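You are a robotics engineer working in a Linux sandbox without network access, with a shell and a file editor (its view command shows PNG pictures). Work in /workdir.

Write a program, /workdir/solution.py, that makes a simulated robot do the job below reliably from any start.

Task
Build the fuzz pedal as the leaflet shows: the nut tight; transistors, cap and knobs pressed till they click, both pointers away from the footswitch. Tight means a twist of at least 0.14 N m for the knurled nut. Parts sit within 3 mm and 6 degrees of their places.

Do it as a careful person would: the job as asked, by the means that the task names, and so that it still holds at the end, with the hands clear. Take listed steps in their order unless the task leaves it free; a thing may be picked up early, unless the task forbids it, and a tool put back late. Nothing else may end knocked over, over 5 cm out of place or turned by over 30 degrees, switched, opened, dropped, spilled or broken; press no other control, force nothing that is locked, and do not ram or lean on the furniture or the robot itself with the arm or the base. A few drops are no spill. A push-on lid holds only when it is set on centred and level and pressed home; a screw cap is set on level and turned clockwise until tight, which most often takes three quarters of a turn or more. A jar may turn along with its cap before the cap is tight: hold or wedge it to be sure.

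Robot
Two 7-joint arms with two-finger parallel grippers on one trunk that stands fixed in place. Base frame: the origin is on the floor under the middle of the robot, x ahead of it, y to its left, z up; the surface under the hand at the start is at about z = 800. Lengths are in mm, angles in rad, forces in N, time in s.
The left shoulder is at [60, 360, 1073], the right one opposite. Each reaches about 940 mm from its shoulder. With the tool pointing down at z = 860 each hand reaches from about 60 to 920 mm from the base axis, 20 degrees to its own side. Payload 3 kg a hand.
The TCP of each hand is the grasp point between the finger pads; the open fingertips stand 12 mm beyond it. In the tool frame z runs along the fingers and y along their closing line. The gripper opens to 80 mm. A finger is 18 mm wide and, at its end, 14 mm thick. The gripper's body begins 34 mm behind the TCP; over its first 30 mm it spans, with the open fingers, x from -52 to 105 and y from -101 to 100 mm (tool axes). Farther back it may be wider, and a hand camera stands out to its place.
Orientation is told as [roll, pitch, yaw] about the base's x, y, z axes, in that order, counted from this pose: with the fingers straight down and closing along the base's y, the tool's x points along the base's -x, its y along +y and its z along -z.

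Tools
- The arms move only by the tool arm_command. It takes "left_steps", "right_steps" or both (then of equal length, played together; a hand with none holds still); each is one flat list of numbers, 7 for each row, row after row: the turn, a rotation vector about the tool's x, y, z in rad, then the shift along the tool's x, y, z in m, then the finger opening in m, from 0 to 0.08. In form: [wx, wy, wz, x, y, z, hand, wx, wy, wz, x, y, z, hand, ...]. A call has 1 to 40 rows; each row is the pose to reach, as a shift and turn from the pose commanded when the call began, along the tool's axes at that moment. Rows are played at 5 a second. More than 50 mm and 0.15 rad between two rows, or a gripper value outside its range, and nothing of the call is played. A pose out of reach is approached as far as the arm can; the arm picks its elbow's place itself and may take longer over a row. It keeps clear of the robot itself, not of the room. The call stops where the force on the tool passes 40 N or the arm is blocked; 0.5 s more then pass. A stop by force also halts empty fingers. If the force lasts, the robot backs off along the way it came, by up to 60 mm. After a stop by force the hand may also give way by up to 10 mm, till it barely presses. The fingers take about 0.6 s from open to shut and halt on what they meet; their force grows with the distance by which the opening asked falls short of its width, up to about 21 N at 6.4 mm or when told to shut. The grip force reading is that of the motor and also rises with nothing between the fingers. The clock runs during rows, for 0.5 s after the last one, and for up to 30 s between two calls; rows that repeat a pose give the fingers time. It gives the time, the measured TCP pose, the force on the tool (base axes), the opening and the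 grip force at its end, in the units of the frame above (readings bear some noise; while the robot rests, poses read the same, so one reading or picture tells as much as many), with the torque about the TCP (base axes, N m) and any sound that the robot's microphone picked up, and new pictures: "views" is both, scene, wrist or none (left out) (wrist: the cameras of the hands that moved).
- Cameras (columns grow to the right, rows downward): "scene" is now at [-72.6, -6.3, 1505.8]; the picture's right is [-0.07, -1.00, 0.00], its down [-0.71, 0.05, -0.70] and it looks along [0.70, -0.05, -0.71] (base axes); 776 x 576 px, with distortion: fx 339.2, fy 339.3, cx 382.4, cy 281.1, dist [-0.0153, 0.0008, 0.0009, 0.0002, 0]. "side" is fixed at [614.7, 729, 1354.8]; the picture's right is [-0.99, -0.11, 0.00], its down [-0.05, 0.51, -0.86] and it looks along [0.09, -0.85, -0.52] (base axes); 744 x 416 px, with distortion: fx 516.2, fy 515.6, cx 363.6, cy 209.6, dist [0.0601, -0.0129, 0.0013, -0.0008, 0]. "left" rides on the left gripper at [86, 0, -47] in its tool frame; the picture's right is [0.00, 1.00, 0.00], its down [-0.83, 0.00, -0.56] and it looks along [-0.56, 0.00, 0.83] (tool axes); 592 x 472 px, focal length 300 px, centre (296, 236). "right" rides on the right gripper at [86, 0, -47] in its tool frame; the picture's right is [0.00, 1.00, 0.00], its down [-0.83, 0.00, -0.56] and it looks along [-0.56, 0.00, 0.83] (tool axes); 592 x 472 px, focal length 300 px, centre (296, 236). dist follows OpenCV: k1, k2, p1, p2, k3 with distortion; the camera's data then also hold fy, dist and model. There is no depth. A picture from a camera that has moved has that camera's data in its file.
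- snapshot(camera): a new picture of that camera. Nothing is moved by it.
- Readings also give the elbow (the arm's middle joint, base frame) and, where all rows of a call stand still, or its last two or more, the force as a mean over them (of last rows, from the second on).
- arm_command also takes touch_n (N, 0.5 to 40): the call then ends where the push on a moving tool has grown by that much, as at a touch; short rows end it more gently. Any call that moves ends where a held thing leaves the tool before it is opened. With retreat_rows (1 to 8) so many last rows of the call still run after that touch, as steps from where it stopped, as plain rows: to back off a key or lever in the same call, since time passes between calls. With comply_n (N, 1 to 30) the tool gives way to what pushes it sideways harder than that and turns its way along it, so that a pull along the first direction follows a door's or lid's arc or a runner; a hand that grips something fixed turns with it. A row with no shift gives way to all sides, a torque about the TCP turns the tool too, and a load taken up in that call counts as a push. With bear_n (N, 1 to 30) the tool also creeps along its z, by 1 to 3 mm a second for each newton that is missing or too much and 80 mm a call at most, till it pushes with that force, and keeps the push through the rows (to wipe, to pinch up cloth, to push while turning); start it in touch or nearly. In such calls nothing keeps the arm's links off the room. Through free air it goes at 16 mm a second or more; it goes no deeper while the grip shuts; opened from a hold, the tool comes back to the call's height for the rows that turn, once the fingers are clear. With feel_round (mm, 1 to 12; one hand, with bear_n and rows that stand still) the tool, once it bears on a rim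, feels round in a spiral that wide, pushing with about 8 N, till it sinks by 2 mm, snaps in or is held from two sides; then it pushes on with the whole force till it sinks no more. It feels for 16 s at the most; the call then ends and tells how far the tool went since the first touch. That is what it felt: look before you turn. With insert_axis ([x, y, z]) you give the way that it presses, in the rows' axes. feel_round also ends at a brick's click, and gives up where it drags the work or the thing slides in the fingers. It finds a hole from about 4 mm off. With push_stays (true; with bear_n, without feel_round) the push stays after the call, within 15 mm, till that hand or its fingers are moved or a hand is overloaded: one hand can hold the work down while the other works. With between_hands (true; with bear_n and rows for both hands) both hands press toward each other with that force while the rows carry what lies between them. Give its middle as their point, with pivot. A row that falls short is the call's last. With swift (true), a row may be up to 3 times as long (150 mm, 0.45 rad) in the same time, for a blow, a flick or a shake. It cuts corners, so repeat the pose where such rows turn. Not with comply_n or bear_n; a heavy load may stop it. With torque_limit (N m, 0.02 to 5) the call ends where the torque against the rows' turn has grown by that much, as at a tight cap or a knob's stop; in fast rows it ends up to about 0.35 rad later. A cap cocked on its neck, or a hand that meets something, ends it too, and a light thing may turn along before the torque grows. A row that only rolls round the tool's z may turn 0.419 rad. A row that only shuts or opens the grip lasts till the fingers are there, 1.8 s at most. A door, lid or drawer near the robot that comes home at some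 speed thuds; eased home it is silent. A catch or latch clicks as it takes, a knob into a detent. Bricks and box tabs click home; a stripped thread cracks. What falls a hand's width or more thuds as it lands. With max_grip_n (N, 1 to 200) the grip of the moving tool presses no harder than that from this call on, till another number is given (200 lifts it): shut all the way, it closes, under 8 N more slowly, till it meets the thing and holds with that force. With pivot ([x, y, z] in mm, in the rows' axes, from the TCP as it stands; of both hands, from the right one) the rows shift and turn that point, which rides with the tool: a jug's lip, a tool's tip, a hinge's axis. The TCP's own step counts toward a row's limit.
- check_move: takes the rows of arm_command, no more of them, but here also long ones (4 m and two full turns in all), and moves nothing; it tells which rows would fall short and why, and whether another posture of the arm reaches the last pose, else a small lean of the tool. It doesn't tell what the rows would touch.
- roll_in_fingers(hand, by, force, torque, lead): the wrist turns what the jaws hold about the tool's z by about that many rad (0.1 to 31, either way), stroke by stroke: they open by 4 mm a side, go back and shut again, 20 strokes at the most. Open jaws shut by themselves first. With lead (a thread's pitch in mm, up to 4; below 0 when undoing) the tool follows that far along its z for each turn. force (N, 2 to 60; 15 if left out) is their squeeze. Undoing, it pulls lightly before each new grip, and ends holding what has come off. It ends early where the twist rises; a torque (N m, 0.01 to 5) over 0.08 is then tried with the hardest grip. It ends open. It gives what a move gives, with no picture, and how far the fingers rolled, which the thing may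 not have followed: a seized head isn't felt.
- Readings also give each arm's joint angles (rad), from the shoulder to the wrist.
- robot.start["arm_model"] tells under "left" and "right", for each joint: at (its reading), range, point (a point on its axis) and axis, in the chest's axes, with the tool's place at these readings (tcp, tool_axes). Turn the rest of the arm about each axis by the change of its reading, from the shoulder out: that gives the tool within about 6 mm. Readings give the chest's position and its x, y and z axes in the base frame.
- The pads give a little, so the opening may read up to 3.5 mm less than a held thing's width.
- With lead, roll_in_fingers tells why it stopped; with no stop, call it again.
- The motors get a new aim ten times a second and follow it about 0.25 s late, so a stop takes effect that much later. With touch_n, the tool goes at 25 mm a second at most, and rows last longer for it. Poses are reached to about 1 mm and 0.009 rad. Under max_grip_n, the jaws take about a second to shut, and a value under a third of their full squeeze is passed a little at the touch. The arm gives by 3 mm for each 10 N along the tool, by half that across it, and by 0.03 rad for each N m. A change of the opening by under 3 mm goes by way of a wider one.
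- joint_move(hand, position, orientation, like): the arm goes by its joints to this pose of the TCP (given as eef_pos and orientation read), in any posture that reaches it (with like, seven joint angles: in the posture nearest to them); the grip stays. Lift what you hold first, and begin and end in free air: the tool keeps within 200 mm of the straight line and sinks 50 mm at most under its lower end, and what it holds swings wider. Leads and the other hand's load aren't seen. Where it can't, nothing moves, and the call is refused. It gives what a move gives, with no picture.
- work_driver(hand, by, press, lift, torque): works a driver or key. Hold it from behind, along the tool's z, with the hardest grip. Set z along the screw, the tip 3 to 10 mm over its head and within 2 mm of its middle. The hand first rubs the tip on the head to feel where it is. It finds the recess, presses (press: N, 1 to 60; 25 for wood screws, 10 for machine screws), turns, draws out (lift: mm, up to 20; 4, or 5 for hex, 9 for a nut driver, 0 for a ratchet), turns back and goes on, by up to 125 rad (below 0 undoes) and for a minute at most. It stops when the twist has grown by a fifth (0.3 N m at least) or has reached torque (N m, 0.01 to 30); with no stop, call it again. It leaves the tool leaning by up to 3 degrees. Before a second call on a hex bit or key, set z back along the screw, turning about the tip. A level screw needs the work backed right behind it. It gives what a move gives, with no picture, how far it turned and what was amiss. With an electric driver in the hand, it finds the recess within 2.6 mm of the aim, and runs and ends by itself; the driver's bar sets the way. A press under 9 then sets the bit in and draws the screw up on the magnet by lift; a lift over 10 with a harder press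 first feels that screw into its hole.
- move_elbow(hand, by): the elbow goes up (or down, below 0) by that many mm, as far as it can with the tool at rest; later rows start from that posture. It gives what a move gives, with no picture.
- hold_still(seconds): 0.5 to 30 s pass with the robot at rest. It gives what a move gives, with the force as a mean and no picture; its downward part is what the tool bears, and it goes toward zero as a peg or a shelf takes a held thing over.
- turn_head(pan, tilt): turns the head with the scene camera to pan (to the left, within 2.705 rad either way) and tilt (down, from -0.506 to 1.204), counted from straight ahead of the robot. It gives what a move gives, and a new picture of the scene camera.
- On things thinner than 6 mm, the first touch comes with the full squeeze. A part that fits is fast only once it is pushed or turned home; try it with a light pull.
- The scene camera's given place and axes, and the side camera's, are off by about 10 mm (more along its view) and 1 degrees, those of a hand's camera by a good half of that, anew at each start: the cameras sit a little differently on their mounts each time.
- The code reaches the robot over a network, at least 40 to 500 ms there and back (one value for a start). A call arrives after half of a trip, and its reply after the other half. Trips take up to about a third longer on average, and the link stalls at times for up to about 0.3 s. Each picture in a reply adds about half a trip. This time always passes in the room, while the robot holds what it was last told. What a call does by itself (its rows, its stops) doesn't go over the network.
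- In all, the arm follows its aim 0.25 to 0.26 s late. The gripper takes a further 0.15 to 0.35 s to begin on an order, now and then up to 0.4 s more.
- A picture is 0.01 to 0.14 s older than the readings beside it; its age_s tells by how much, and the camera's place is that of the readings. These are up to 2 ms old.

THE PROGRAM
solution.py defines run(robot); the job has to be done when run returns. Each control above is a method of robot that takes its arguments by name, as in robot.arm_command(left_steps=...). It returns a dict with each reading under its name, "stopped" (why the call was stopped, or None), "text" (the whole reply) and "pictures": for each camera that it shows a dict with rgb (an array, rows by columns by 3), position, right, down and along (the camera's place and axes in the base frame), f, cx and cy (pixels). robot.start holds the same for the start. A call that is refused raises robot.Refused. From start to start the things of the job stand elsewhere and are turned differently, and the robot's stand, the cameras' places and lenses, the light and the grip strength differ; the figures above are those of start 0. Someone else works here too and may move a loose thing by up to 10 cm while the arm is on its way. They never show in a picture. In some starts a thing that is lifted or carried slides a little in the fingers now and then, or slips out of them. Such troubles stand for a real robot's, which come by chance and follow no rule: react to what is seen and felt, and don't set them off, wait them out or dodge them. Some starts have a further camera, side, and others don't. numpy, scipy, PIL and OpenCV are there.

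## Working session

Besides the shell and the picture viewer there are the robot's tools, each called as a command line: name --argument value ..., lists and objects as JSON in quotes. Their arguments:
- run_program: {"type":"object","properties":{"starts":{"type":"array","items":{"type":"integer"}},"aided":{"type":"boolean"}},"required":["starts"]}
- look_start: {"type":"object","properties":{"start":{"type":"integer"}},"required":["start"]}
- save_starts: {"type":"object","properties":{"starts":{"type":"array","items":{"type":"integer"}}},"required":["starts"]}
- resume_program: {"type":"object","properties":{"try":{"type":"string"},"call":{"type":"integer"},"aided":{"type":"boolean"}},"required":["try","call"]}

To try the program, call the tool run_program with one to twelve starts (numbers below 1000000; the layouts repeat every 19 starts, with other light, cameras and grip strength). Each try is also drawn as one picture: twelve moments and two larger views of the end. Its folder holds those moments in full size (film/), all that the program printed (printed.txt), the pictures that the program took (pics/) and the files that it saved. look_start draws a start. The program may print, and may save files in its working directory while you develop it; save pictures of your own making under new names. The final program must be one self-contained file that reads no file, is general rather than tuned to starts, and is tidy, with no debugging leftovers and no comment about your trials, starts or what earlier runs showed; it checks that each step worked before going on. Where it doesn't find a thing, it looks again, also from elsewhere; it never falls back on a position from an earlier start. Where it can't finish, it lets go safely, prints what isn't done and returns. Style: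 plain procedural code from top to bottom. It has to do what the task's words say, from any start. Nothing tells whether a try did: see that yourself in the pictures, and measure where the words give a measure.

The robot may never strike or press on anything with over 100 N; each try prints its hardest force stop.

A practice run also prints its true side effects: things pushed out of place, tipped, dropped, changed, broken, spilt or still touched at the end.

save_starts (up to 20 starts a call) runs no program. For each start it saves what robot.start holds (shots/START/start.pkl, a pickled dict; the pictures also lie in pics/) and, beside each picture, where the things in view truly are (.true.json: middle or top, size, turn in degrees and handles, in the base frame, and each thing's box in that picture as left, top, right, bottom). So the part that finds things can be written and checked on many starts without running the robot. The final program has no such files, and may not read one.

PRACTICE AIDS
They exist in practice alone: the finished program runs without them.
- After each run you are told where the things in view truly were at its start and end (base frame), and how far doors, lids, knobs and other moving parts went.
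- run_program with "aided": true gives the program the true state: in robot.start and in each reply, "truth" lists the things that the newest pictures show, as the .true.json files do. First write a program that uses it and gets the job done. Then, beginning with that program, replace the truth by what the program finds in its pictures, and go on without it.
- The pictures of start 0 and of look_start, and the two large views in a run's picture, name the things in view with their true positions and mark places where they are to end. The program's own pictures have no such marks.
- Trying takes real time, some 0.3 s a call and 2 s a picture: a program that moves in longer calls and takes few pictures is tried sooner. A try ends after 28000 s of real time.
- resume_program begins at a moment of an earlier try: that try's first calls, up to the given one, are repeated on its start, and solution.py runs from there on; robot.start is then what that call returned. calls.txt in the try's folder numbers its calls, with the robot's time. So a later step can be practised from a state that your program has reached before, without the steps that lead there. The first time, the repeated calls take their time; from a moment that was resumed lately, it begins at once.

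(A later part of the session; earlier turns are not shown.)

run_program --starts '[268,287,306,273,292,264,261,274,266,271,265,270]'

```text
start 268: the program ran to its end; ended at 1505 s after 880 calls; force stops 0; side effects: none; picture: runs/041_start268/film.png
truly, at the start (base frame, mm): fuzz circuit board middle [809.0, -150.0, 840.0], turned -90.0 degrees; nine volt battery middle [680.0, -166.0, 820.0], turned -108.0 degrees; pedal cover middle [718.0, 158.0, 829.0], turned -16.0 degrees; germanium transistor middle [942.0, -172.0, 805.0], turned -20.0 degrees; germanium transistor middle [717.0, -107.0, 820.0], turned 179.0 degrees; knurled nut middle [890.0, -56.0, 805.0], turned 175.0 degrees; footswitch cap middle [644.0, -272.0, 806.0], turned 57.0 degrees; pointer knob middle [642.0, -5.0, 808.0], turned -126.0 degrees; pointer knob middle [807.0, 234.0, 808.0], turned 87.0 degrees; hook-up wire middle [910.0, 138.0, 802.0], turned -90.0 degrees; pedal base middle [765.0, -50.0, 846.0], turned -90.0 degrees; soldering iron middle [1015.0, 270.0, 848.0], turned -90.0 degrees; pedal work board middle [765.0, -50.0, 810.0], turned -90.0 degrees; pedal circuit board middle [965.0, 140.0, 810.0], turned -90.0 degrees; fuzz pedal leaflet middle [765.0, -535.0, 933.0], turned -90.0 degrees; iron stand middle [1005.0, 270.0, 827.0], turned -90.0 degrees
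truly, at the end (base frame, mm): fuzz circuit board middle [795.0, -41.0, 846.0], turned -86.0 degrees; nine volt battery middle [734.0, -43.0, 828.0], turned -84.0 degrees; pedal cover middle [763.0, -43.0, 837.0], turned -85.0 degrees; germanium transistor middle [778.0, -28.0, 838.0], turned 136.0 degrees; knurled nut middle [703.0, -48.0, 859.0], turned -106.0 degrees; footswitch cap middle [703.0, -48.0, 880.0], turned -10.0 degrees; pointer knob middle [815.0, -25.0, 864.0], turned -85.0 degrees; pointer knob middle [817.0, -54.0, 864.0], turned -86.0 degrees
truly, parts that move: cable tester out socket turns from 0 (shut) to 30 (open) degrees: 0 at the start, 0 to 0 on the way, 0 at the end; cable tester test button slides from 0 (shut) to 3 (open) mm: -0 at the start, -0 to -0 on the way, -0 at the end; cable tester in socket turns from 0 (shut) to 30 (open) degrees: 0 at the start, 0 to 0 on the way, 0 at the end
The pedal is built.

start 287: the program ran to its end; ended at 2284 s after 1021 calls; force stops 0; side effects: none; picture: runs/041_start287/film.png
truly, at the start (base frame, mm): fuzz circuit board middle [809.0, -150.0, 840.0], turned -90.0 degrees; nine volt battery middle [680.0, -166.0, 820.0], turned -108.0 degrees; pedal cover middle [718.0, 158.0, 829.0], turned -16.0 degrees; germanium transistor middle [942.0, -172.0, 805.0], turned -20.0 degrees; germanium transistor middle [717.0, -107.0, 820.0], turned 179.0 degrees; knurled nut middle [890.0, -56.0, 805.0], turned 175.0 degrees; footswitch cap middle [644.0, -272.0, 806.0], turned 57.0 degrees; pointer knob middle [642.0, -5.0, 808.0], turned -126.0 degrees; pointer knob middle [807.0, 234.0, 808.0], turned 87.0 degrees; fuzz pedal leaflet middle [765.0, -535.0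, 933.0], turned -90.0 degrees; pedal base middle [765.0, -50.0, 846.0], turned -90.0 degrees; pedal work board middle [765.0, -50.0, 810.0], turned -90.0 degrees; jack plug middle [918.0, -310.0, 807.0], turned -90.0 degrees; jack plug middle [918.0, -350.0, 807.0], turned -90.0 degrees; jack plug middle [949.0, -239.0, 807.0], turned -97.0 degrees
truly, at the end (base frame, mm): fuzz circuit board middle [797.0, -50.0, 846.0], turned -90.0 degrees; nine volt battery middle [680.0, -166.0, 820.0], turned -108.0 degrees; pedal cover middle [718.0, 158.0, 829.0], turned -16.0 degrees; germanium transistor middle [977.0, -184.0, 806.0], turned 148.0 degrees; germanium transistor middle [782.0, -37.0, 843.0], turned 108.0 degrees; knurled nut middle [769.0, 37.0, 817.0], turned 168.0 degrees; footswitch cap middle [644.0, -272.0, 806.0], turned 57.0 degrees; pointer knob middle [642.0, -5.0, 808.0], turned -126.0 degrees; pointer knob middle [807.0, 234.0, 808.0], turned 87.0 degrees
truly, parts that move: cable tester out socket turns from 0 (shut) to 30 (open) degrees: 0 at the start, 0 to 0 on the way, 0 at the end; cable tester test button slides from 0 (shut) to 3 (open) mm: -0 at the start, -0 to -0 on the way, -0 at the end; cable tester in socket turns from 0 (shut) to 30 (open) degrees: 0 at the start, 0 to 0 on the way, 0 at the end
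Stopped, as the transistor 2 could not be fitted. Not done: transistor 2, battery, cover, nut, cap, cream knob, blue knob.

start 306: the program ran to its end; ended at 1353 s after 718 calls; force stops 0; side effects: none; picture: runs/041_start306/film.png
truly, at the start (base frame, mm): fuzz circuit board middle [809.0, -150.0, 840.0], turned -90.0 degrees; nine volt battery middle [680.0, -166.0, 820.0], turned -108.0 degrees; pedal cover middle [718.0, 158.0, 829.0], turned -16.0 degrees; germanium transistor middle [942.0, -171.0, 805.0], turned -20.0 degrees; germanium transistor middle [717.0, -107.0, 820.0], turned 179.0 degrees; knurled nut middle [891.0, -55.0, 805.0], turned 175.0 degrees; footswitch cap middle [644.0, -272.0, 806.0], turned 57.0 degrees; pointer knob middle [642.0, -5.0, 808.0], turned -126.0 degrees; pointer knob middle [807.0, 234.0, 808.0], turned 87.0 degrees; pedal base middle [765.0, -50.0, 846.0], turned -90.0 degrees; pedal work board middle [765.0, -50.0, 810.0], turned -90.0 degrees; fuzz pedal leaflet middle [765.0, -535.0, 933.0], turned -90.0 degrees
truly, at the end (base frame, mm): fuzz circuit board middle [798.0, -49.0, 846.0], turned -89.0 degrees; nine volt battery middle [738.0, -51.0, 828.0], turned -88.0 degrees; pedal cover middle [766.0, -51.0, 837.0], turned -88.0 degrees; germanium transistor middle [782.0, -36.0, 840.0], turned 131.0 degrees; knurled nut middle [706.0, -52.0, 859.0], turned -106.0 degrees; footswitch cap middle [706.0, -53.0, 880.0], turned -125.0 degrees; pointer knob middle [819.0, -34.0, 864.0], turned -88.0 degrees; pointer knob middle [820.0, -63.0, 864.0], turned -89.0 degrees
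truly, parts that move: cable tester out socket turns from 0 (shut) to 30 (open) degrees: 0 at the start, 0 to 0 on the way, 0 at the end; cable tester test button slides from 0 (shut) to 3 (open) mm: -0 at the start, -0 to -0 on the way, -0 at the end; cable tester in socket turns from 0 (shut) to 30 (open) degrees: 0 at the start, 0 to 0 on the way, 0 at the end
The pedal is built.

start 273: the program ran to its end; ended at 1512 s after 888 calls; force stops 0; side effects: none; picture: runs/041_start273/film.png
truly, at the start (base frame, mm): fuzz circuit board middle [660.0, -200.0, 840.0], turned -90.0 degrees; nine volt battery middle [739.0, -306.0, 808.0], turned 71.0 degrees; pedal cover middle [615.0, 5.0, 829.0], turned -90.0 degrees; germanium transistor middle [611.0, 60.0, 820.0], turned 160.0 degrees; germanium transistor middle [580.0, -268.0, 820.0], turned 130.0 degrees; knurled nut middle [506.0, 26.0, 811.0], turned -80.0 degrees; footswitch cap middle [661.0, -346.0, 818.0], turned -9.0 degrees; pointer knob middle [653.0, 134.0, 820.0], turned 166.0 degrees; pointer knob middle [728.0, -5.0, 814.0], turned 130.0 degrees; hook-up wire middle [760.0, 88.0, 802.0], turned -90.0 degrees; pedal base middle [615.0, -100.0, 846.0], turned -90.0 degrees; pedal circuit board middle [815.0, 90.0, 810.0], turned -90.0 degrees; soldering iron middle [864.0, 220.0, 848.0], turned -90.0 degrees; cable tester out socket middle [822.0, -30.0, 841.0], turned to 0.0 degrees (shut 0.0, open 30.0); pedal work board middle [615.0, -100.0, 810.0], turned -90.0 degrees; cable tester test button middle [812.0, -80.0, 842.0], slid to -0.0 (shut 0.0, open 3.0)
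truly, at the end (base frame, mm): fuzz circuit board middle [645.0, -99.0, 846.0], turned -90.0 degrees; nine volt battery middle [585.0, -99.0, 828.0], turned -89.0 degrees; pedal cover middle [612.0, -98.0, 837.0], turned -89.0 degrees; germanium transistor middle [630.0, -113.0, 837.0], turned -50.0 degrees; knurled nut middle [553.0, -100.0, 859.0], turned 18.0 degrees; footswitch cap middle [553.0, -100.0, 878.0], turned 1.0 degrees; pointer knob middle [666.0, -84.0, 864.0], turned -89.0 degrees; pointer knob middle [667.0, -113.0, 864.0], turned -90.0 degrees; fuzz pedal leaflet middle [615.0, -585.0, 933.0], turned -90.0 degrees
truly, parts that move: cable tester out socket turns from 0 (shut) to 30 (open) degrees: 0 at the start, 0 to 0 on the way, 0 at the end; cable tester test button slides from 0 (shut) to 3 (open) mm: -0 at the start, -0 to -0 on the way, -0 at the end; cable tester in socket turns from 0 (shut) to 30 (open) degrees: 0 at the start, 0 to 0 on the way, 0 at the end
The pedal is built.

start 292: the program ran to its end; ended at 1635 s after 1037 calls; force stops 0; side effects: none; picture: runs/041_start292/film.png
truly, at the start (base frame, mm): fuzz circuit board middle [660.0, -200.0, 840.0], turned -90.0 degrees; nine volt battery middle [739.0, -306.0, 808.0], turned 71.0 degrees; pedal cover middle [615.0, 5.0, 829.0], turned -90.0 degrees; germanium transistor middle [611.0, 60.0, 820.0], turned 160.0 degrees; germanium transistor middle [580.0, -268.0, 820.0], turned 130.0 degrees; knurled nut middle [506.0, 26.0, 811.0], turned -80.0 degrees; footswitch cap middle [661.0, -346.0, 818.0], turned -9.0 degrees; pointer knob middle [653.0, 134.0, 820.0], turned 166.0 degrees; pointer knob middle [728.0, -5.0, 814.0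], turned 130.0 degrees; fuzz pedal leaflet middle [615.0, -585.0, 933.0], turned -90.0 degrees; soldering iron middle [864.0, 220.0, 848.0], turned -90.0 degrees; hook-up wire middle [760.0, 88.0, 802.0], turned -90.0 degrees; pedal circuit board middle [815.0, 90.0, 810.0], turned -90.0 degrees; iron stand middle [855.0, 220.0, 827.0], turned -90.0 degrees; soldering iron lead middle [853.0, 261.0, 808.0]; cable tester out socket middle [822.0, -30.0, 841.0], turned to 0.0 degrees (shut 0.0, open 30.0)
truly, at the end (base frame, mm): fuzz circuit board middle [649.0, -102.0, 846.0], turned -92.0 degrees; nine volt battery middle [588.0, -99.0, 828.0], turned -92.0 degrees; pedal cover middle [616.0, -101.0, 837.0], turned -92.0 degrees; germanium transistor middle [634.0, -88.0, 837.0], turned -46.0 degrees; germanium transistor middle [633.0, -116.0, 837.0], turned -108.0 degrees; knurled nut middle [556.0, -99.0, 859.0], turned -45.0 degrees; footswitch cap middle [556.0, -99.0, 878.0], turned -16.0 degrees; pointer knob middle [671.0, -89.0, 864.0], turned -89.0 degrees; pointer knob middle [670.0, -118.0, 864.0], turned -92.0 degrees; fuzz pedal leaflet middle [615.0, -585.0, 933.0], turned -90.0 degrees
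truly, parts that move: cable tester out socket turns from 0 (shut) to 30 (open) degrees: 0 at the start, 0 to 0 on the way, 0 at the end; cable tester test button slides from 0 (shut) to 3 (open) mm: -0 at the start, -0 to -0 on the way, -0 at the end; cable tester in socket turns from 0 (shut) to 30 (open) degrees: 0 at the start, 0 to 0 on the way, 0 at the end
The pedal is built.

start 264: the program ran to its end; ended at 1390 s after 759 calls; force stops 0; side effects: none; picture: runs/041_start264/film.png
truly, at the start (base frame, mm): fuzz circuit board middle [659.0, -150.0, 840.0], turned -90.0 degrees; nine volt battery middle [745.0, -198.0, 808.0], turned -171.0 degrees; pedal cover middle [615.0, 55.0, 829.0], turned -90.0 degrees; germanium transistor middle [679.0, -197.0, 820.0], turned -163.0 degrees; germanium transistor middle [611.0, -250.0, 820.0], turned -26.0 degrees; knurled nut middle [628.0, 254.0, 805.0], turned 144.0 degrees; footswitch cap middle [560.0, -179.0, 818.0], turned -75.0 degrees; pointer knob middle [644.0, 152.0, 820.0], turned -155.0 degrees; pointer knob middle [729.0, 77.0, 808.0], turned 157.0 degrees; fuzz pedal leaflet middle [615.0, -535.0, 933.0], turned -90.0 degrees; jack plug middle [768.0, -310.0, 807.0], turned -90.0 degrees; jack plug middle [768.0, -350.0, 807.0], turned -90.0 degrees; jack plug middle [768.0, -215.0, 807.0], turned -90.0 degrees; jack plug middle [768.0, -175.0, 807.0], turned -91.0 degrees; pedal base middle [615.0, -50.0, 846.0], turned -90.0 degrees; pedal work board middle [615.0, -50.0, 810.0], turned -90.0 degrees
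truly, at the end (base frame, mm): fuzz circuit board middle [649.0, -52.0, 846.0], turned -92.0 degrees; nine volt battery middle [588.0, -52.0, 828.0], turned -89.0 degrees; pedal cover middle [617.0, -52.0, 837.0], turned -90.0 degrees; germanium transistor middle [633.0, -65.0, 837.0], turned 86.0 degrees; knurled nut middle [556.0, -51.0, 859.0], turned -151.0 degrees; footswitch cap middle [556.0, -51.0, 878.0], turned -177.0 degrees; pointer knob middle [671.0, -38.0, 864.0], turned -90.0 degrees; pointer knob middle [670.0, -67.0, 864.0], turned -92.0 degrees; fuzz pedal leaflet middle [615.0, -535.0, 933.0], turned -90.0 degrees
truly, parts that move: cable tester out socket turns from 0 (shut) to 30 (open) degrees: 0 at the start, 0 to 0 on the way, 0 at the end; cable tester test button slides from 0 (shut) to 3 (open) mm: -0 at the start, -0 to -0 on the way, -0 at the end; cable tester in socket turns from 0 (shut) to 30 (open) degrees: 0 at the start, 0 to 0 on the way, 0 at the end
The pedal is built.

start 261: the program ran to its end; ended at 1418 s after 843 calls; force stops 0; side effects: none; picture: runs/041_start261/film.png
truly, at the start (base frame, mm): fuzz circuit board middle [760.0, -50.0, 840.0], turned -90.0 degrees; nine volt battery middle [896.0, -50.0, 808.0], turned 81.0 degrees; pedal cover middle [715.0, 155.0, 829.0], turned -90.0 degrees; germanium transistor middle [877.0, -175.0, 806.0], turned 135.0 degrees; germanium transistor middle [591.0, 112.0, 808.0], turned -84.0 degrees; knurled nut middle [763.0, 255.0, 817.0], turned 46.0 degrees; footswitch cap middle [601.0, -116.0, 806.0], turned -40.0 degrees; pointer knob middle [721.0, 333.0, 808.0], turned -56.0 degrees; pointer knob middle [592.0, -29.0, 810.0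], turned -72.0 degrees; fuzz pedal leaflet middle [715.0, -435.0, 933.0], turned -90.0 degrees; pedal base middle [715.0, 50.0, 846.0], turned -90.0 degrees; pedal work board middle [715.0, 50.0, 810.0], turned -90.0 degrees
truly, at the end (base frame, mm): fuzz circuit board middle [747.0, 48.0, 846.0], turned -91.0 degrees; nine volt battery middle [686.0, 49.0, 828.0], turned -91.0 degrees; pedal cover middle [715.0, 49.0, 837.0], turned -90.0 degrees; knurled nut middle [655.0, 50.0, 859.0], turned -25.0 degrees; footswitch cap middle [655.0, 50.0, 878.0], turned 76.0 degrees; pointer knob middle [768.0, 63.0, 864.0], turned -90.0 degrees; pointer knob middle [768.0, 34.0, 864.0], turned -92.0 degrees; fuzz pedal leaflet middle [707.0, -454.0, 933.0], turned -90.0 degrees
truly, parts that move: cable tester test button slides from 0 (shut) to 3 (open) mm: -0 at the start, -0 to -0 on the way, -0 at the end; cable tester out socket turns from 0 (shut) to 30 (open) degrees: 0 at the start, 0 to 0 on the way, 0 at the end; cable tester in socket turns from 0 (shut) to 30 (open) degrees: 0 at the start, 0 to 0 on the way, 0 at the end; cell tester test button slides from 0 (shut) to 3 (open) mm: -0 at the start, -0 to -0 on the way, -0 at the end
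The pedal is built.

start 274: the program ran to its end; ended at 1112 s after 614 calls; force stops 0; side effects: none; picture: runs/041_start274/film.png
truly, at the start (base frame, mm): fuzz circuit board middle [760.0, -200.0, 840.0], turned -90.0 degrees; nine volt battery middle [632.0, 115.0, 820.0], turned -85.0 degrees; pedal cover middle [780.0, 113.0, 829.0], turned -96.0 degrees; germanium transistor middle [616.0, -277.0, 820.0], turned -138.0 degrees; germanium transistor middle [788.0, -265.0, 820.0], turned -32.0 degrees; knurled nut middle [845.0, -100.0, 805.0], turned -139.0 degrees; footswitch cap middle [716.0, -273.0, 818.0], turned 162.0 degrees; pointer knob middle [604.0, 174.0, 808.0], turned -69.0 degrees; pointer knob middle [857.0, 47.0, 808.0], turned -158.0 degrees; pedal base middle [715.0, -100.0, 846.0], turned -90.0 degrees; pedal work board middle [715.0, -100.0, 810.0], turned -90.0 degrees; fuzz pedal leaflet middle [715.0, -585.0, 933.0], turned -90.0 degrees; hook-up wire middle [860.0, 88.0, 802.0], turned -90.0 degrees; jack plug middle [868.0, -265.0, 807.0], turned -90.0 degrees; jack plug middle [868.0, -225.0, 807.0], turned -90.0 degrees; jack plug middle [868.0, -360.0, 807.0], turned -90.0 degrees
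truly, at the end (base frame, mm): fuzz circuit board middle [748.0, -101.0, 846.0], turned -89.0 degrees; nine volt battery middle [687.0, -101.0, 828.0], turned -89.0 degrees; pedal cover middle [715.0, -102.0, 837.0], turned -89.0 degrees; germanium transistor middle [733.0, -115.0, 837.0], turned -30.0 degrees; germanium transistor middle [732.0, -87.0, 837.0], turned -77.0 degrees; knurled nut middle [655.0, -102.0, 859.0], turned 107.0 degrees; footswitch cap middle [655.0, -102.0, 880.0], turned 116.0 degrees; pointer knob middle [769.0, -86.0, 864.0], turned -87.0 degrees; pointer knob middle [770.0, -115.0, 864.0], turned -87.0 degrees
truly, parts that move: cable tester out socket turns from 0 (shut) to 30 (open) degrees: 0 at the start, 0 to 0 on the way, 0 at the end; cable tester test button slides from 0 (shut) to 3 (open) mm: -0 at the start, -0 to -0 on the way, -0 at the end; cable tester in socket turns from 0 (shut) to 30 (open) degrees: 0 at the start, 0 to 0 on the way, 0 at the end
The pedal is built.

start 266: the program ran to its end; ended at 1225 s after 680 calls; force stops 0; side effects: none; picture: runs/041_start266/film.png
truly, at the start (base frame, mm): fuzz circuit board middle [659.0, -100.0, 840.0], turned -90.0 degrees; nine volt battery middle [777.0, -156.0, 816.0], turned -79.0 degrees; pedal cover middle [615.0, 105.0, 829.0], turned -90.0 degrees; germanium transistor middle [556.0, -246.0, 820.0], turned 81.0 degrees; germanium transistor middle [509.0, 32.0, 808.0], turned 86.0 degrees; knurled nut middle [730.0, 124.0, 805.0], turned 60.0 degrees; footswitch cap middle [491.0, 107.0, 806.0], turned 45.0 degrees; pointer knob middle [729.0, 248.0, 808.0], turned -48.0 degrees; pointer knob middle [753.0, 76.0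, 808.0], turned -98.0 degrees; fuzz pedal leaflet middle [615.0, -485.0, 933.0], turned -90.0 degrees; pedal base middle [615.0, 0.0, 846.0], turned -90.0 degrees; pedal work board middle [615.0, 0.0, 810.0], turned -90.0 degrees; jack plug middle [768.0, -260.0, 807.0], turned -90.0 degrees; jack plug middle [768.0, -300.0, 807.0], turned -90.0 degrees; hook-up wire middle [760.0, 188.0, 802.0], turned -90.0 degrees; jack plug middle [776.0, -133.0, 807.0], turned -74.0 degrees
truly, at the end (base frame, mm): fuzz circuit board middle [646.0, -1.0, 846.0], turned -91.0 degrees; nine volt battery middle [586.0, -2.0, 828.0], turned -91.0 degrees; pedal cover middle [614.0, 0.0, 837.0], turned -91.0 degrees; knurled nut middle [554.0, 0.0, 859.0], turned 73.0 degrees; footswitch cap middle [554.0, 0.0, 878.0], turned 13.0 degrees; pointer knob middle [668.0, 13.0, 864.0], turned -91.0 degrees; pointer knob middle [667.0, -16.0, 864.0], turned -90.0 degrees; fuzz pedal leaflet middle [615.0, -485.0, 933.0], turned -90.0 degrees
truly, parts that move: cable tester out socket turns from 0 (shut) to 30 (open) degrees: 0 at the start, 0 to 0 on the way, 0 at the end; cable tester test button slides from 0 (shut) to 3 (open) mm: -0 at the start, -0 to -0 on the way, -0 at the end; cable tester in socket turns from 0 (shut) to 30 (open) degrees: 0 at the start, 0 to 0 on the way, 0 at the end
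The pedal is built.

start 271: the program ran to its end; ended at 1105 s after 667 calls; force stops 0; side effects: none; picture: runs/041_start271/film.png
truly, at the start (base frame, mm): fuzz circuit board middle [709.0, -50.0, 840.0], turned -90.0 degrees; nine volt battery middle [835.0, -107.0, 816.0], turned 27.0 degrees; pedal cover middle [569.0, -107.0, 829.0], turned -175.0 degrees; germanium transistor middle [542.0, 164.0, 808.0], turned 89.0 degrees; germanium transistor middle [554.0, 47.0, 808.0], turned -89.0 degrees; knurled nut middle [549.0, 328.0, 805.0], turned 17.0 degrees; footswitch cap middle [684.0, -147.0, 818.0], turned 27.0 degrees; pointer knob middle [783.0, 318.0, 808.0], turned 73.0 degrees; pointer knob middle [726.0, 329.0, 808.0], turned -89.0 degrees; fuzz pedal leaflet middle [665.0, -435.0, 933.0], turned -90.0 degrees; pedal base middle [665.0, 50.0, 846.0], turned -90.0 degrees; pedal work board middle [665.0, 50.0, 810.0], turned -90.0 degrees; hook-up wire middle [810.0, 238.0, 802.0], turned -90.0 degrees; jack plug middle [818.0, -250.0, 807.0], turned -90.0 degrees; jack plug middle [818.0, -210.0, 807.0], turned -90.0 degrees; pedal circuit board middle [865.0, 240.0, 810.0], turned -90.0 degrees
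truly, at the end (base frame, mm): fuzz circuit board middle [697.0, 50.0, 846.0], turned -91.0 degrees; nine volt battery middle [637.0, 50.0, 828.0], turned -91.0 degrees; pedal cover middle [666.0, 49.0, 837.0], turned -90.0 degrees; germanium transistor middle [682.0, 64.0, 837.0], turned -119.0 degrees; germanium transistor middle [682.0, 36.0, 837.0], turned -29.0 degrees; knurled nut middle [606.0, 50.0, 859.0], turned 168.0 degrees; footswitch cap middle [606.0, 50.0, 878.0], turned 157.0 degrees; pointer knob middle [719.0, 64.0, 864.0], turned -90.0 degrees; pointer knob middle [719.0, 35.0, 864.0], turned -92.0 degrees; fuzz pedal leaflet middle [665.0, -435.0, 933.0], turned -90.0 degrees
truly, parts that move: cable tester test button slides from 0 (shut) to 3 (open) mm: -0 at the start, -0 to -0 on the way, -0 at the end; cable tester out socket turns from 0 (shut) to 30 (open) degrees: 0 at the start, 0 to 0 on the way, 0 at the end; cable tester in socket turns from 0 (shut) to 30 (open) degrees: 0 at the start, 0 to 0 on the way, 0 at the end
The pedal is built.

start 265: the program ran to its end; ended at 1397 s after 786 calls; force stops 0; side effects: none; picture: runs/041_start265/film.png
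truly, at the start (base frame, mm): fuzz circuit board middle [809.0, -100.0, 840.0], turned -90.0 degrees; nine volt battery middle [725.0, 110.0, 820.0], turned 75.0 degrees; pedal cover middle [811.0, 149.0, 829.0], turned 178.0 degrees; germanium transistor middle [761.0, -57.0, 820.0], turned -100.0 degrees; germanium transistor middle [769.0, -250.0, 820.0], turned -179.0 degrees; knurled nut middle [897.0, 233.0, 805.0], turned -30.0 degrees; footswitch cap middle [888.0, -4.0, 806.0], turned -105.0 degrees; pointer knob middle [712.0, 190.0, 820.0], turned 55.0 degrees; pointer knob middle [653.0, 54.0, 814.0], turned -178.0 degrees; pedal base middle [765.0, 0.0, 846.0], turned -90.0 degrees; pedal work board middle [765.0, 0.0, 810.0], turned -90.0 degrees
truly, at the end (base frame, mm): fuzz circuit board middle [797.0, -2.0, 846.0], turned -90.0 degrees; nine volt battery middle [737.0, -2.0, 828.0], turned -92.0 degrees; pedal cover middle [764.0, -1.0, 837.0], turned -91.0 degrees; germanium transistor middle [781.0, 12.0, 838.0], turned 171.0 degrees; knurled nut middle [705.0, 0.0, 859.0], turned -40.0 degrees; footswitch cap middle [705.0, 0.0, 878.0], turned -178.0 degrees; pointer knob middle [818.0, 12.0, 864.0], turned -92.0 degrees; pointer knob middle [818.0, -17.0, 864.0], turned -87.0 degrees
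truly, parts that move: cable tester test button slides from 0 (shut) to 3 (open) mm: -0 at the start, -0 to -0 on the way, -0 at the end; cable tester out socket turns from 0 (shut) to 30 (open) degrees: 0 at the start, 0 to 0 on the way, 0 at the end; cable tester in socket turns from 0 (shut) to 30 (open) degrees: 0 at the start, 0 to 0 on the way, 0 at the end
The pedal is built.

start 270: the program ran to its end; ended at 1583 s after 836 calls; force stops 0; side effects: none; picture: runs/041_start270/film.png
truly, at the start (base frame, mm): fuzz circuit board middle [809.0, -100.0, 840.0], turned -90.0 degrees; nine volt battery middle [881.0, -195.0, 816.0], turned -28.0 degrees; pedal cover middle [765.0, 105.0, 829.0], turned -90.0 degrees; germanium transistor middle [656.0, -50.0, 808.0], turned -18.0 degrees; germanium transistor middle [848.0, -242.0, 820.0], turned 42.0 degrees; knurled nut middle [888.0, -6.0, 805.0], turned -90.0 degrees; footswitch cap middle [749.0, -211.0, 818.0], turned 115.0 degrees; pointer knob middle [890.0, 152.0, 808.0], turned -23.0 degrees; pointer knob middle [642.0, 81.0, 810.0], turned 95.0 degrees; fuzz pedal leaflet middle [765.0, -485.0, 933.0], turned -90.0 degrees; pedal base middle [765.0, 0.0, 846.0], turned -90.0 degrees
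truly, at the end (base frame, mm): fuzz circuit board middle [797.0, 1.0, 846.0], turned -89.0 degrees; nine volt battery middle [736.0, -2.0, 828.0], turned -88.0 degrees; pedal cover middle [765.0, 0.0, 837.0], turned -88.0 degrees; germanium transistor middle [782.0, -13.0, 837.0], turned 26.0 degrees; germanium transistor middle [781.0, 15.0, 838.0], turned 52.0 degrees; knurled nut middle [705.0, -2.0, 859.0], turned 127.0 degrees; footswitch cap middle [705.0, -2.0, 880.0], turned -17.0 degrees; pointer knob middle [818.0, 16.0, 864.0], turned -86.0 degrees; pointer knob middle [819.0, -13.0, 864.0], turned -88.0 degrees
truly, parts that move: cable tester test button slides from 0 (shut) to 3 (open) mm: -0 at the start, -0 to -0 on the way, -0 at the end; cable tester out socket turns from 0 (shut) to 30 (open) degrees: 0 at the start, 0 to 0 on the way, 0 at the end; cable tester in socket turns from 0 (shut) to 30 (open) degrees: 0 at the start, 0 to 0 on the way, 0 at the end
The pedal is built.
```

```bash
cd /workdir; for r in 268 287 306; do echo == $r; grep -v -e dump -e spot -e elbow -e assembly -e 'inspect board' runs/041_start$r/log.txt | sed -n '/STEP fit_part transistor 2/,/STEP fit_part battery/p' | cut -c1-150 | head -$([ $r = 287 ] && echo 22 || echo 50); done
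```

```text
== 268
331 STEP fit_part transistor 2 0
347  locate transistor 2 [ 941.8 -171.6  805.4] tilt 95 yaw 172.8 [  0.79   0.71 159.3 ] off [0.7 0.2 0. ] 
347  plan transistor 2 ('right', 'rest', 9.9, 15.0, 29, 41)
360   over transistor 2 [ 0.73  0.8  49.81  0.54] 0.1
366   down stopped in row 4 (TOUCH [0.0, -0.3, 1.2] 6.78
373   down None [-0.1, 0.7, 0.1] 0.64
376   grip right 15.0 0.7 0.1
379 STEP fit_part transistor 2 1
394  locate transistor 2 [ 954.1 -185.5  805.4] tilt 95 yaw -134.2 [ 0.6  0.4 39.1] off [ 12.3 -14.   -0. ] 
405  inspect transistor 1 [ 0.1 -0.5  0.1] [   0.9    4.4 -141.5] [  0.81   0.7  200.94   0.  ] True 
405  NO PLAN transistor 2 10.797462204787927
405  plan transistor 2 ('right', 'rest', 10.8, 15.0, 29, 45)
419   over transistor 2 [ 0.62  0.45 20.49  0.29] 0.29
422   down stopped in row 3 (TOUCH [-0.2, 0.5, 0.7] 12.76
429   down stopped in row 9 (TOUCH [0.1, 0.7, 0.7] 12.92
435   down stopped in row 11 TOUCH [0.2, -0.3, -0.3] 12.82
438 STEP fit_part transistor 2 2
455  locate transistor 2 [ 952.9 -188.2  805.4] tilt 95 yaw -110.9 [  0.77   0.63 137.09] off [-1.3 -2.6  0. ] 
470  inspect transistor 1 [ 0.1 -0.4  0.2] [   0.2    5.1 -147.4] [  0.8    0.75 208.63   0.  ] True 
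470  plan transistor 2 ('right', 'rest', 12.9, 15.0, 29, 44)
478   over transistor 2 [ 0.73  0.78 46.53  0.78] 0.45
481   down stopped in row 3 (TOUCH [0.3, 0.4, 0.1] 10.62
488   down stopped in row 10 TOUCH [-0.6, -0.9, 0.4] 10.65
495   down stopped in row 10 TOUCH [-0.7, 0.1, 0.6] 9.71
497 STEP fit_part transistor 2 3
514  locate transistor 2 [ 952.5 -188.4  805.4] tilt 95 yaw -112.9 [  0.82   0.63 149.64] off [-0.3 -0.2 -0. ] 
530  inspect transistor 1 [-0.1 -0.2  0.1] [  -0.6    6.4 -164.7] [  0.79   0.71 195.92   0.  ] True 
530  plan transistor 2 ('right', 'rest', 14.7, 15.0, 29, 44)
538   over transistor 2 [ 0.74  0.74 45.48  0.79] 0.2
541   down stopped in row 3 (TOUCH [-0.3, 0.4, -0.4] 12.72
548   down stopped in row 10 TOUCH [0.1, -0.1, -0.2] 12.82
554   down stopped in row 10 TOUCH [-0.5, 0.2, 0.6] 12.41
557 STEP fit_part transistor 2 4
576  locate transistor 2 [ 952.7 -188.3  805.4] tilt 95 yaw -114.7 [  0.84   0.61 152.5 ] off [0.1 0.1 0. ] 
586  inspect transistor 1 [ 0.1 -0.4  0. ] [   0.6    4.8 -162.2] [  0.77   0.75 202.95   0.01] True 
586  plan transistor 2 ('right', 'rest', 17.0, 15.0, 29, 47)
586  SHOVE transistor 2 right 5.9 [ 950. -217.  820.] [ 0.69 -0.09 -0.71] [-11.  45.   0.]
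604   behind 7.0
608   over transistor 2 [ 0.72  0.75 44.64  0.82] 0.26
611   down stopped in row 3 (TOUCH [1.0, 0.0, -0.3] 11.56
618   down stopped in row 10 TOUCH [0.4, -0.4, 0.8] 10.73
626   down None [0.6, -0.3, 0.0] 1.81
629   grip right 15.0 9.4 39.7
631   set down transistor 2 [-55.53  78.28   2.53   0.47] 1.5 112
647 STEP fit_part transistor 2 5
675  locate transistor 2 [710.3  22.7 817.4] tilt 95 yaw -158.1 [  0.77   0.83 194.38] off [ 0.5 -3.7 -3.2] 
695  inspect transistor 1 [-0.2 -0.4  0.2] [  -0.9    6.5 -158.7] [  0.76   0.7  188.27   0.  ] True 
695  plan transistor 2 ('left', 'pass', 2.4, 4.2, 18, 3)
709   over transistor 2 [ 0.7   0.82 49.36  0.69] 0.15
714   down None [0.3, 0.3, 0.8] 1.48
== 287
366 STEP fit_part transistor 2 0
389  locate transistor 2 [ 941.8 -172.1  805.4] tilt 95 yaw 170.4 [  0.72   0.7  140.12] off [ 1.1 -0.2  0. ] 
389  plan transistor 2 ('right', 'rest', 9.7, 15.0, 29, 41)
403   over transistor 2 [ 0.69  0.79 46.9   0.55] 0.49
407   down stopped in row 2 (TOUCH [-0.1, 0.1, 1.1] 7.18
415   down None [0.8, 0.3, -1.1] 1.56
420   grip right 15.0 0.2 32.1
423 STEP fit_part transistor 2 1
439  locate transistor 2 [ 950.8 -184.8  808.6] tilt 142 yaw -5.0 [   0.19    0.04 -114.87] off [  9.  -12.7   3.2] 
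473  locate transistor 2 [ 974.8 -183.8  805.4] tilt 95 yaw 151.7 [  0.81   0.54 130.29] off [-1.6  0.5  0. ] 
485  inspect transistor 1 [ 0.3 -0.3 -0. ] [ 4.1 -0.8 10.1] [  0.81   0.73 207.28   0.  ] True 
485  NO PLAN transistor 2 50.0
485  plan transistor 2 False
485  SHOVE transistor 2 right 145.4 [ 981. -207.  820.] [ 0.72  0.05 -0.7 ] [-35.  42.   0.]
485 STEP fit_part transistor 2 2
530  locate transistor 2 [ 974.8 -183.9  805.4] tilt 95 yaw 150.1 [  0.85   0.51 136.8 ] off [-0.4 -0.1 -0. ] 
542  inspect transistor 1 [-0.1 -0.5 -0.4] [ 2.3 -0.5  9.2] [  0.8    0.77 216.61   0.  ] True 
542  NO PLAN transistor 2 50.0
542  plan transistor 2 False
542  SHOVE transistor 2 right 148.1 [ 983. -206.  820.] [ 0.72  0.09 -0.69] [-35.  35.   0.]
542 STEP fit_part transistor 2 3
578  locate transistor 2 [ 974.9 -183.8  805.4] tilt 95 yaw 159.1 [  0.81   0.54 130.35] off [-0.2  0.   0. ] 
== 306
367 STEP fit_part transistor 2 0
384  locate transistor 2 [ 941.9 -171.9  805.4] tilt 95 yaw -158.0 [  0.71   0.66 126.7 ] off [ 0.7 -0.1 -0. ] 
384  plan transistor 2 ('right', 'rest', 9.7, 15.0, 29, 41)
398   over transistor 2 [ 0.64  0.78 42.12  0.55] 0.55
402   down stopped in row 2 (TOUCH [0.7, -0.1, 1.1] 7.25
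410   down None [-0.9, -0.3, 1.0] 1.85
413   grip right 15.0 16.0 21.8
415   set down transistor 2 [-56.98  77.29   1.46   0.12] 1.3 103
432 STEP fit_part transistor 2 1
456  locate transistor 2 [712.1  31.  817.4] tilt 95 yaw -122.6 [  0.82   0.83 200.07] off [ 0.3  4.  -0.8] 
479  inspect transistor 1 [-0.1 -0.3  0.2] [  5.3   3.2 -31.9] [  0.77   0.76 204.71   0.  ] True 
479  plan transistor 2 ('left', 'pass', 2.4, 4.2, 18, 4)
494   over transistor 2 [ 0.68  0.83 49.05  0.75] 0.26
500   down None [0.6, 0.0, 0.0] 0.63
504   grip left 4.2 3.4 22.0
506   meeting [ 765.42    9.13 1003.88    0.     -0.      0.  ] 0.1 0.0
524   offered [[0.01, 0.0, 1.0], [0.38, 0.29, 0.73]] [  0.71   0.78 161.65   0.16]
532   taking None 1.06
535   grip right 9.2 9.0 13.2
548   in hand [-0.02  0.02  0.05] [ 0.   1.3 -0. ] [0.56 0.43 0.33 0.61 0.5 ] 9.0 [783.7 -63.2 859.3] 
553   lowered stopped in row 4 (TOUCH [ 0.76 -0.3   2.6 ] 
559   peck stopped in row 18 TOUCH [-0.34  0.8   0.1 ] 
573  inspect transistor 1 [-0.2 -0.4  0.9] [  3.1   3.9 -28.7] [  0.75   0.84 219.05   0.  ] True 
573  inspect transistor 2 [-0.2  0.5 -0.2] [  -5.9   -6.  -120.2] [  0.77   0.76 206.13   0.  ] True 
573 STEP press_home transistor 2 0
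573   press ('transistor 1', 'transistor 2') right (array([[-0.06,  1.  ]]), 0.05019679612085197)
592   pressed None [ 1.47  1.72 -6.38] [-2.8, -1.5, 16.6]
604  inspect transistor 1 [-0.2 -0.2 -2.9] [  3.1   3.4 -24.3] [  0.79   0.79 211.78   0.  ] True 
604  inspect transistor 2 [-0.1  0.6 -2.8] [  -4.3   -4.5 -121.3] [  0.79   0.73 198.67   0.  ] True 
604 STEP fit_part battery 0
```

```bash
cd /workdir; cat dev/A; W=120 dev/A 041_start273 041_start292 041_start264 041_start261 041_start274 041_start266 041_start271 041_start265 041_start270
```

```text
#!/usr/bin/env python3
"""A run... : anomalies only"""
import sys,glob,re,os
W=int(os.environ.get('W',130))
def nums(s): return [float(x) for x in re.findall(r'-?\d+\.?\d*(?:e-?\d+)?',s)]
for r in sys.argv[1:]:
  for d in sorted(glob.glob(f'/workdir/runs/*{r}*')):
    print('==',os.path.basename(d)); out=[]; pecks=0; prev=None
    for l in open(d+'/log.txt'):
        l=re.sub(r' +',' ',l.replace('np.float64','').strip()); w=l.split(); k=w[1] if len(w)>1 else ''
        if k=='peck': pecks+=1; continue
        if pecks>5: out.append(f'{w[0]} ({pecks} pecks)')
        pecks=0
        show=k in('DROP','HARD','ASIDE','ROUTE','behind','SHOVE','shoved','set','NO','travel','END','seating','meeting','offered','taking') or (k=='STEP' and w[-1]!='0') or (k=='inspect' and 'False' in l) or (k=='plan' and 'seat' not in l) or (k=='heard:' and 'snap' not in l)
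        if k=='locate':
            m=nums(re.findall(r'\[[^\]]*\]',l)[1]); off=nums(re.findall(r'\[[^\]]*\]',l)[2]); show=m[0]<.48 or m[1]<.38 or max(map(abs,off))>4
        if k=='over': m=nums(l.split('[')[1]); show=m[0]<.3 or m[-1]>2
        if k=='down': show=float(w[-1])>2.8
        if k=='grip': show=not float(w[3])-3.5<float(w[4])<float(w[3])+2
        if k=='in': b=re.findall(r'\[[^\]]*\]',l); show=max(nums(b[2]))<.4 or max(map(abs,nums(b[0])))>2 or max(map(abs,nums(b[1])))>5
        if k=='survey': show=bool(re.search(r"[\[ ]'[a-z 12]+'[,\]]",re.sub(r'\([^)]*\)','',l))); l=re.sub(r'\([^)]*\),? ?','',l)
        if k=='assembly':
            b=re.findall(r'\[[^\]]*\]',l); show=float(w[2])<.5 or max(map(abs,nums(b[0])))>1.8
        if show: out.append(l[:W])
    print('\n'.join(out))
== 041_start273
361 DROP transistor 2 [ 612. -201. 894.] 0.0
361 travel right stopped in row 18 (right hand): the held thing left the tool; the commanded pose is now th 191.2 [ 633.
361 STEP fit_part transistor 2 1
485 plan battery ('right', 'rest', 9.5, 48.3, 64, 29)
503 down stopped in row 2 (TOUCH [-0.3, 0.2, 1.6] 6.8
515 set down battery [-40.39 198.92 -3.18 -0.43] 1.1 5
531 STEP fit_part battery 1
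602 DROP battery [577. 112. 856.] 0.0
602 STEP fit_part battery 2
824 plan nut ('right', 'rest', 5.6, 21.5, 36, 8)
851 set down nut [-46.32 100.24 3.5 -0.24] 0.3 17
855 DROP nut [571. -3. 877.] 0.0
855 travel right stopped in row 6 (right hand): the held thing left the tool; the commanded pose is now the 28.0 [567. -
857 STEP fit_part nut 1
938 in hand [0.32 0.31 3.21] [ 0.1 -0.2 0. ] [0.82 0.8 0.5 0.73 0.64] 21.0 [ 554.6 -101.5 881.7]
1170 plan cap ('right', 'rest', 8.8, 22, 36, 53)
1193 set down cap [-47.32 100.26 2.24 0.77] 0.3 9
1211 STEP fit_part cap 1
1414 locate blue knob [712.3 -4.2 828.7] tilt 46 yaw 156.9 [ 0.22 0.07 -195.79] off [-15.2 0.8 15.8]
1512 END None set()
== 041_start292
339 inspect transistor 1 [-0.3 -0.4 0.2] [ 7.1 8.9 -72.5] [ 0.75 0.74 191.26 0. ] False
339 STEP fit_part transistor 1 1
417 STEP fit_part board 1
427 locate board [ 658.1 -106.1 852.5] tilt 17 yaw -8.4 [ 0.76 0.82 2006.04] off [ 9. -3.6 5.5]
446 plan board ('left', 'rest', 5.1, 48.2, 62, 2)
472 set down board [-40.39 198.47 -1.31 0.06] 2.1 13
487 STEP fit_part board 2
496 locate board [578.2 91.3 831.9] tilt 0 yaw 106.0 [ 0.71 0.77 1757.74] off [ 1.7 -5. -7.2]
517 inspect transistor 1 [-173.3 -17.3 10.4] [-1.2 0.8 -7.5] [ 0.19 0.75 43.41 0. ] False
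559 STEP fit_part transistor 1 2
570 locate transistor 1 [633.3 -87.9 840.3] tilt 0 yaw 97.6 [ 0.43 0.65 82.33] off [0.4 1.4 1.9]
777 plan battery ('right', 'rest', 9.8, 48.3, 62, 31)
789 down stopped in row 2 (TOUCH [0.5, -0.9, 1.0] 7.87
800 set down battery [-40.4 198.43 -0.41 0.45] 1.1 5
814 STEP fit_part battery 1
874 in hand [0.14 0.77 2.43] [ 1. -2.8 -0.4] [0.67 0.68 0.69 0.63 0.66] 47.8 [ 587.9 -100.9 845.9]
982 plan nut ('left', 'rest', 5.6, 21.5, 36, 8)
1000 set down nut [-46.41 100.25 -2.47 -0.23] 0.2 17
1014 STEP fit_part nut 1
1297 plan cap ('right', 'rest', 10.2, 22, 34, 54)
1324 set down cap [-47.34 99.9 1.35 0.81] 0.3 9
1340 STEP fit_part cap 1
1354 locate cap [568.3 -0.5 818.3] tilt 0 yaw 8.9 [ 0.65 0.86 345.69] off [ 0.2 0.8 -4.1]
1488 plan blue knob ('left', 'rest', 5.4, 19.8, 34, 9)
1513 set down blue knob [-46.4 99.38 -1.64 -0.47] 0.1 5
1528 STEP fit_part blue knob 1
1635 END None set()
== 041_start264
362 DROP transistor 2 [ 611. -249. 861.] 0.0
362 STEP fit_part transistor 2 1
481 (6 pecks)
547 plan battery ('right', 'rest', 5.2, 25.6, 40, 0)
560 down stopped in row 3 (TOUCH [0.0, -0.3, 1.2] 5.61
567 down stopped in row 9 (TOUCH [0.3, -0.3, 0.6] 6.11
574 down stopped in row 9 (TOUCH [0.8, -0.4, 1.6] 6.12
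577 STEP fit_part battery 1
603 plan battery ('right', 'rest', 6.9, 25.6, 40, 12)
614 down stopped in row 2 (TOUCH [0.9, 1.0, 1.2] 8.69
622 down stopped in row 10 TOUCH [0.8, -0.5, 2.0] 7.67
636 set down battery [-43.4 193.42 0.69 0.17] 1.5 2
651 STEP fit_part battery 2
1203 locate cream knob [649.4 148.5 822.6] tilt 97 yaw 1.9 [ 0.12 0. -297.17] off [ 5.1 -3.5 2.2]
1344 seating blue knob [-0.37] 81.8
1351 in hand [ 0.19 0.09 -0.6 ] [-0. -0.4 -5.7] [0.73 0.39 0.42 0.35 0.58] 18.5 [669.9 -65.6 889.9]
1389 END None set()
== 041_start261
152 locate transistor 1 [ 876.8 -174.8 803.1] tilt 95 yaw -24.8 [0 0] off [0. 0. 0.]
212 ASIDE transistor 1 15.358220180211728
212 SHOVE transistor 1 right 217.2 [ 903. -174. 816.] [ 0.37 -0.38 -0.85] [-32. 2. 0.]
237 grip right 15.0 10.1 23.6
239 set down transistor 1 [-49.95 -84.21 -0.92 0.35] 0.6 91
244 heard: thud
244 DROP transistor 1 [ 824. -136. 1031.] 0.0
244 travel right stopped in row 10 (right hand): the held thing left the tool; the commanded pose is now th 371.2 [664. 
289 DROP board [760. -50. 876.] 0.1
289 STEP fit_part board 1
428 plan transistor 1 ('right', 'rest', 9.5, 15.0, 25, 15)
446 grip right 15.0 9.9 24.0
448 set down transistor 1 [-49.93 -85.36 1.3 0.22] 0.6 93
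460 STEP fit_part transistor 1 1
491 plan transistor 1 ('right', 'pass', 2.5, 4.2, 14, 6)
515 meeting [ 714.51 -22.57 1016.08 0. 0. -0. ] 0.1 0.0
529 offered [[-0.05, 0.02, 1.0], [-0.32, 0.59, 1.8]] [ 0.63 0.79 145.54 0.17]
535 taking None 0.51
689 plan battery ('right', 'rest', 25.9, 25.6, 47, 48)
689 SHOVE battery right 177.0 [887. -96. 817.] [ 0.58 -0.11 -0.81] [ 2. 22. 0.]
727 set down battery [ -37.87 -159.18 1.97 0.68] 1.3 8
747 STEP fit_part battery 1
866 in hand [-0.05 -0.06 7.16] [-0.2 0.2 0.1] [0.29 0.6 0.6 0.17 0.77] 57.8 [715.3 50.3 858.4]
1190 locate cream knob [721.4 321.3 814.8] tilt 90 yaw 149.8 [ 0.2 0. -264.31] off [ 0.9 -11.9 6.3]
1278 plan blue knob ('left', 'rest', 6.0, 19.8, 34, 15)
1304 set down blue knob [-45.87 -89.21 -2.71 0.85] 1.2 31
1321 STEP fit_part blue knob 1
1344 locate blue knob [663.7 -40.6 819.2] tilt 0 yaw 131.0 [ 0.69 0.94 491.23] off [-6.8 -2.6 -5.6]
1418 END None set()
== 041_start274
606 (6 pecks)
1111 END None set()
== 041_start266
505 plan battery ('right', 'rest', 5.0, 25.6, 40, 5)
523 set down battery [ -37.24 -160.91 -0.73 0.11] 1.2 10
540 STEP fit_part battery 1
550 locate battery [ 567.8 -151.7 819.9] tilt 0 yaw -41.7 [ 0.56 0.76 622.46] off [-0.1 -1.1 -4.6]
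1178 seating blue knob [-3.48] 90.2
1224 END None set()
== 041_start271
415 plan battery ('right', 'rest', 5.3, 48.3, 62, 8)
434 set down battery [-32.64 100.95 0.6 -0.26] 0.9 10
448 STEP fit_part battery 1
466 locate battery [636.8 168.4 819.9] tilt 0 yaw -66.9 [ 0.74 0.77 815.95] off [12.7 5.2 -9.4]
602 locate nut [547.8 329.8 815.1] tilt 52 yaw -25.5 [ 0.2 0.04 -186.47] off [-1.1 1.4 10.2]
863 ROUTE right 26 [ 697. -144. 874.] [ 682. -155. 862.]
882 ROUTE right 15 [ 682. -154. 869.] [607. 56. 915.]
914 (6 pecks)
1105 END None set()
== 041_start265
190 ASIDE cap 9.8841539011089
213 set down cap [ -46.86 -144.28 2.17 0.55] 1.2 6
407 plan transistor 2 ('right', 'rest', 8.7, 9.2, 20, 57)
428 set down transistor 2 [-53.01 -80.27 1.89 -0.24] 1.8 70
446 STEP fit_part transistor 2 1
482 plan transistor 2 ('left', 'pass', 2.6, 4.2, 18, 5)
503 meeting [ 764.76 21.09 1015.45 0. 0. 0. ] 0.2 0.0
520 offered [[0.01, 0.03, 1.0], [0.45, -0.1, 0.39]] [ 0.74 0.74 155.87 0.22]
526 taking None 1.4
785 down stopped in row 4 (TOUCH [-1.8, -0.1, 3.2] 2.83
791 down stopped in row 7 (TOUCH [-0.3, -1.0, 0.6] 4.99
798 down stopped in row 10 TOUCH [-0.7, -0.3, 1.9] 4.82
800 STEP fit_part nut 1
1090 assembly 0.7 [-1.1 -1.9 -0. ] [764.2 -1.2 812. ] -1.3 1
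1273 plan blue knob ('left', 'rest', 5.4, 19.8, 34, 10)
1295 set down blue knob [-46.08 -87.23 -0.64 -0.38] 1.0 4
1311 STEP fit_part blue knob 1
1368 in hand [ 0.29 0.06 -0.08] [ 0.8 -1.4 5.6] [0.72 0.28 0.36 0.44 0.56] 18.3 [817. -16.5 888.8]
1397 END None set()
== 041_start270
213 ASIDE nut 9.906508639203757
231 set down nut [ -46.63 -147.73 2.21 0.54] 1.2 6
473 inspect transistor 1 [-1.6 -1. -6. ] [ -12.7 0.9 -113.2] [ 0.49 0.62 84.51 0. ] False
473 STEP fit_part transistor 1 1
541 plan transistor 1 ('left', 'pass', 4.8, 4.2, 15, 8)
560 meeting [765.36 -16.19 992.22 0. -0. -0. ] 1.7 0.0
580 offered [[-0.0, 0.01, 1.0], [0.36, 0.26, 0.56]] [ 0.67 0.78 146.38 0.17]
587 taking None 1.04
642 (6 pecks)
715 locate battery [ 903. -214.6 807.9] tilt 0 yaw 140.8 [ 0.74 0.63 677.55] off [ 22.4 -19.5 -7.3]
715 plan battery ('right', 'rest', 14.9, 25.6, 38, 43)
744 set down battery [-38.86 198.37 -2.52 0.63] 1.9 7
763 STEP fit_part battery 1
1421 plan blue knob ('right', 'rest', 5.9, 19.8, 34, 23)
1451 set down blue knob [-45.88 86.41 -3.5 0.85] 1.4 24
1469 STEP fit_part blue knob 1
1496 locate blue knob [717.5 87.4 820.5] tilt 0 yaw -55.9 [ 0.69 0.93 516.12] off [-4.2 1.8 -3.2]
1540 seating blue knob [3.25] 54.8
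1582 END None set()
```

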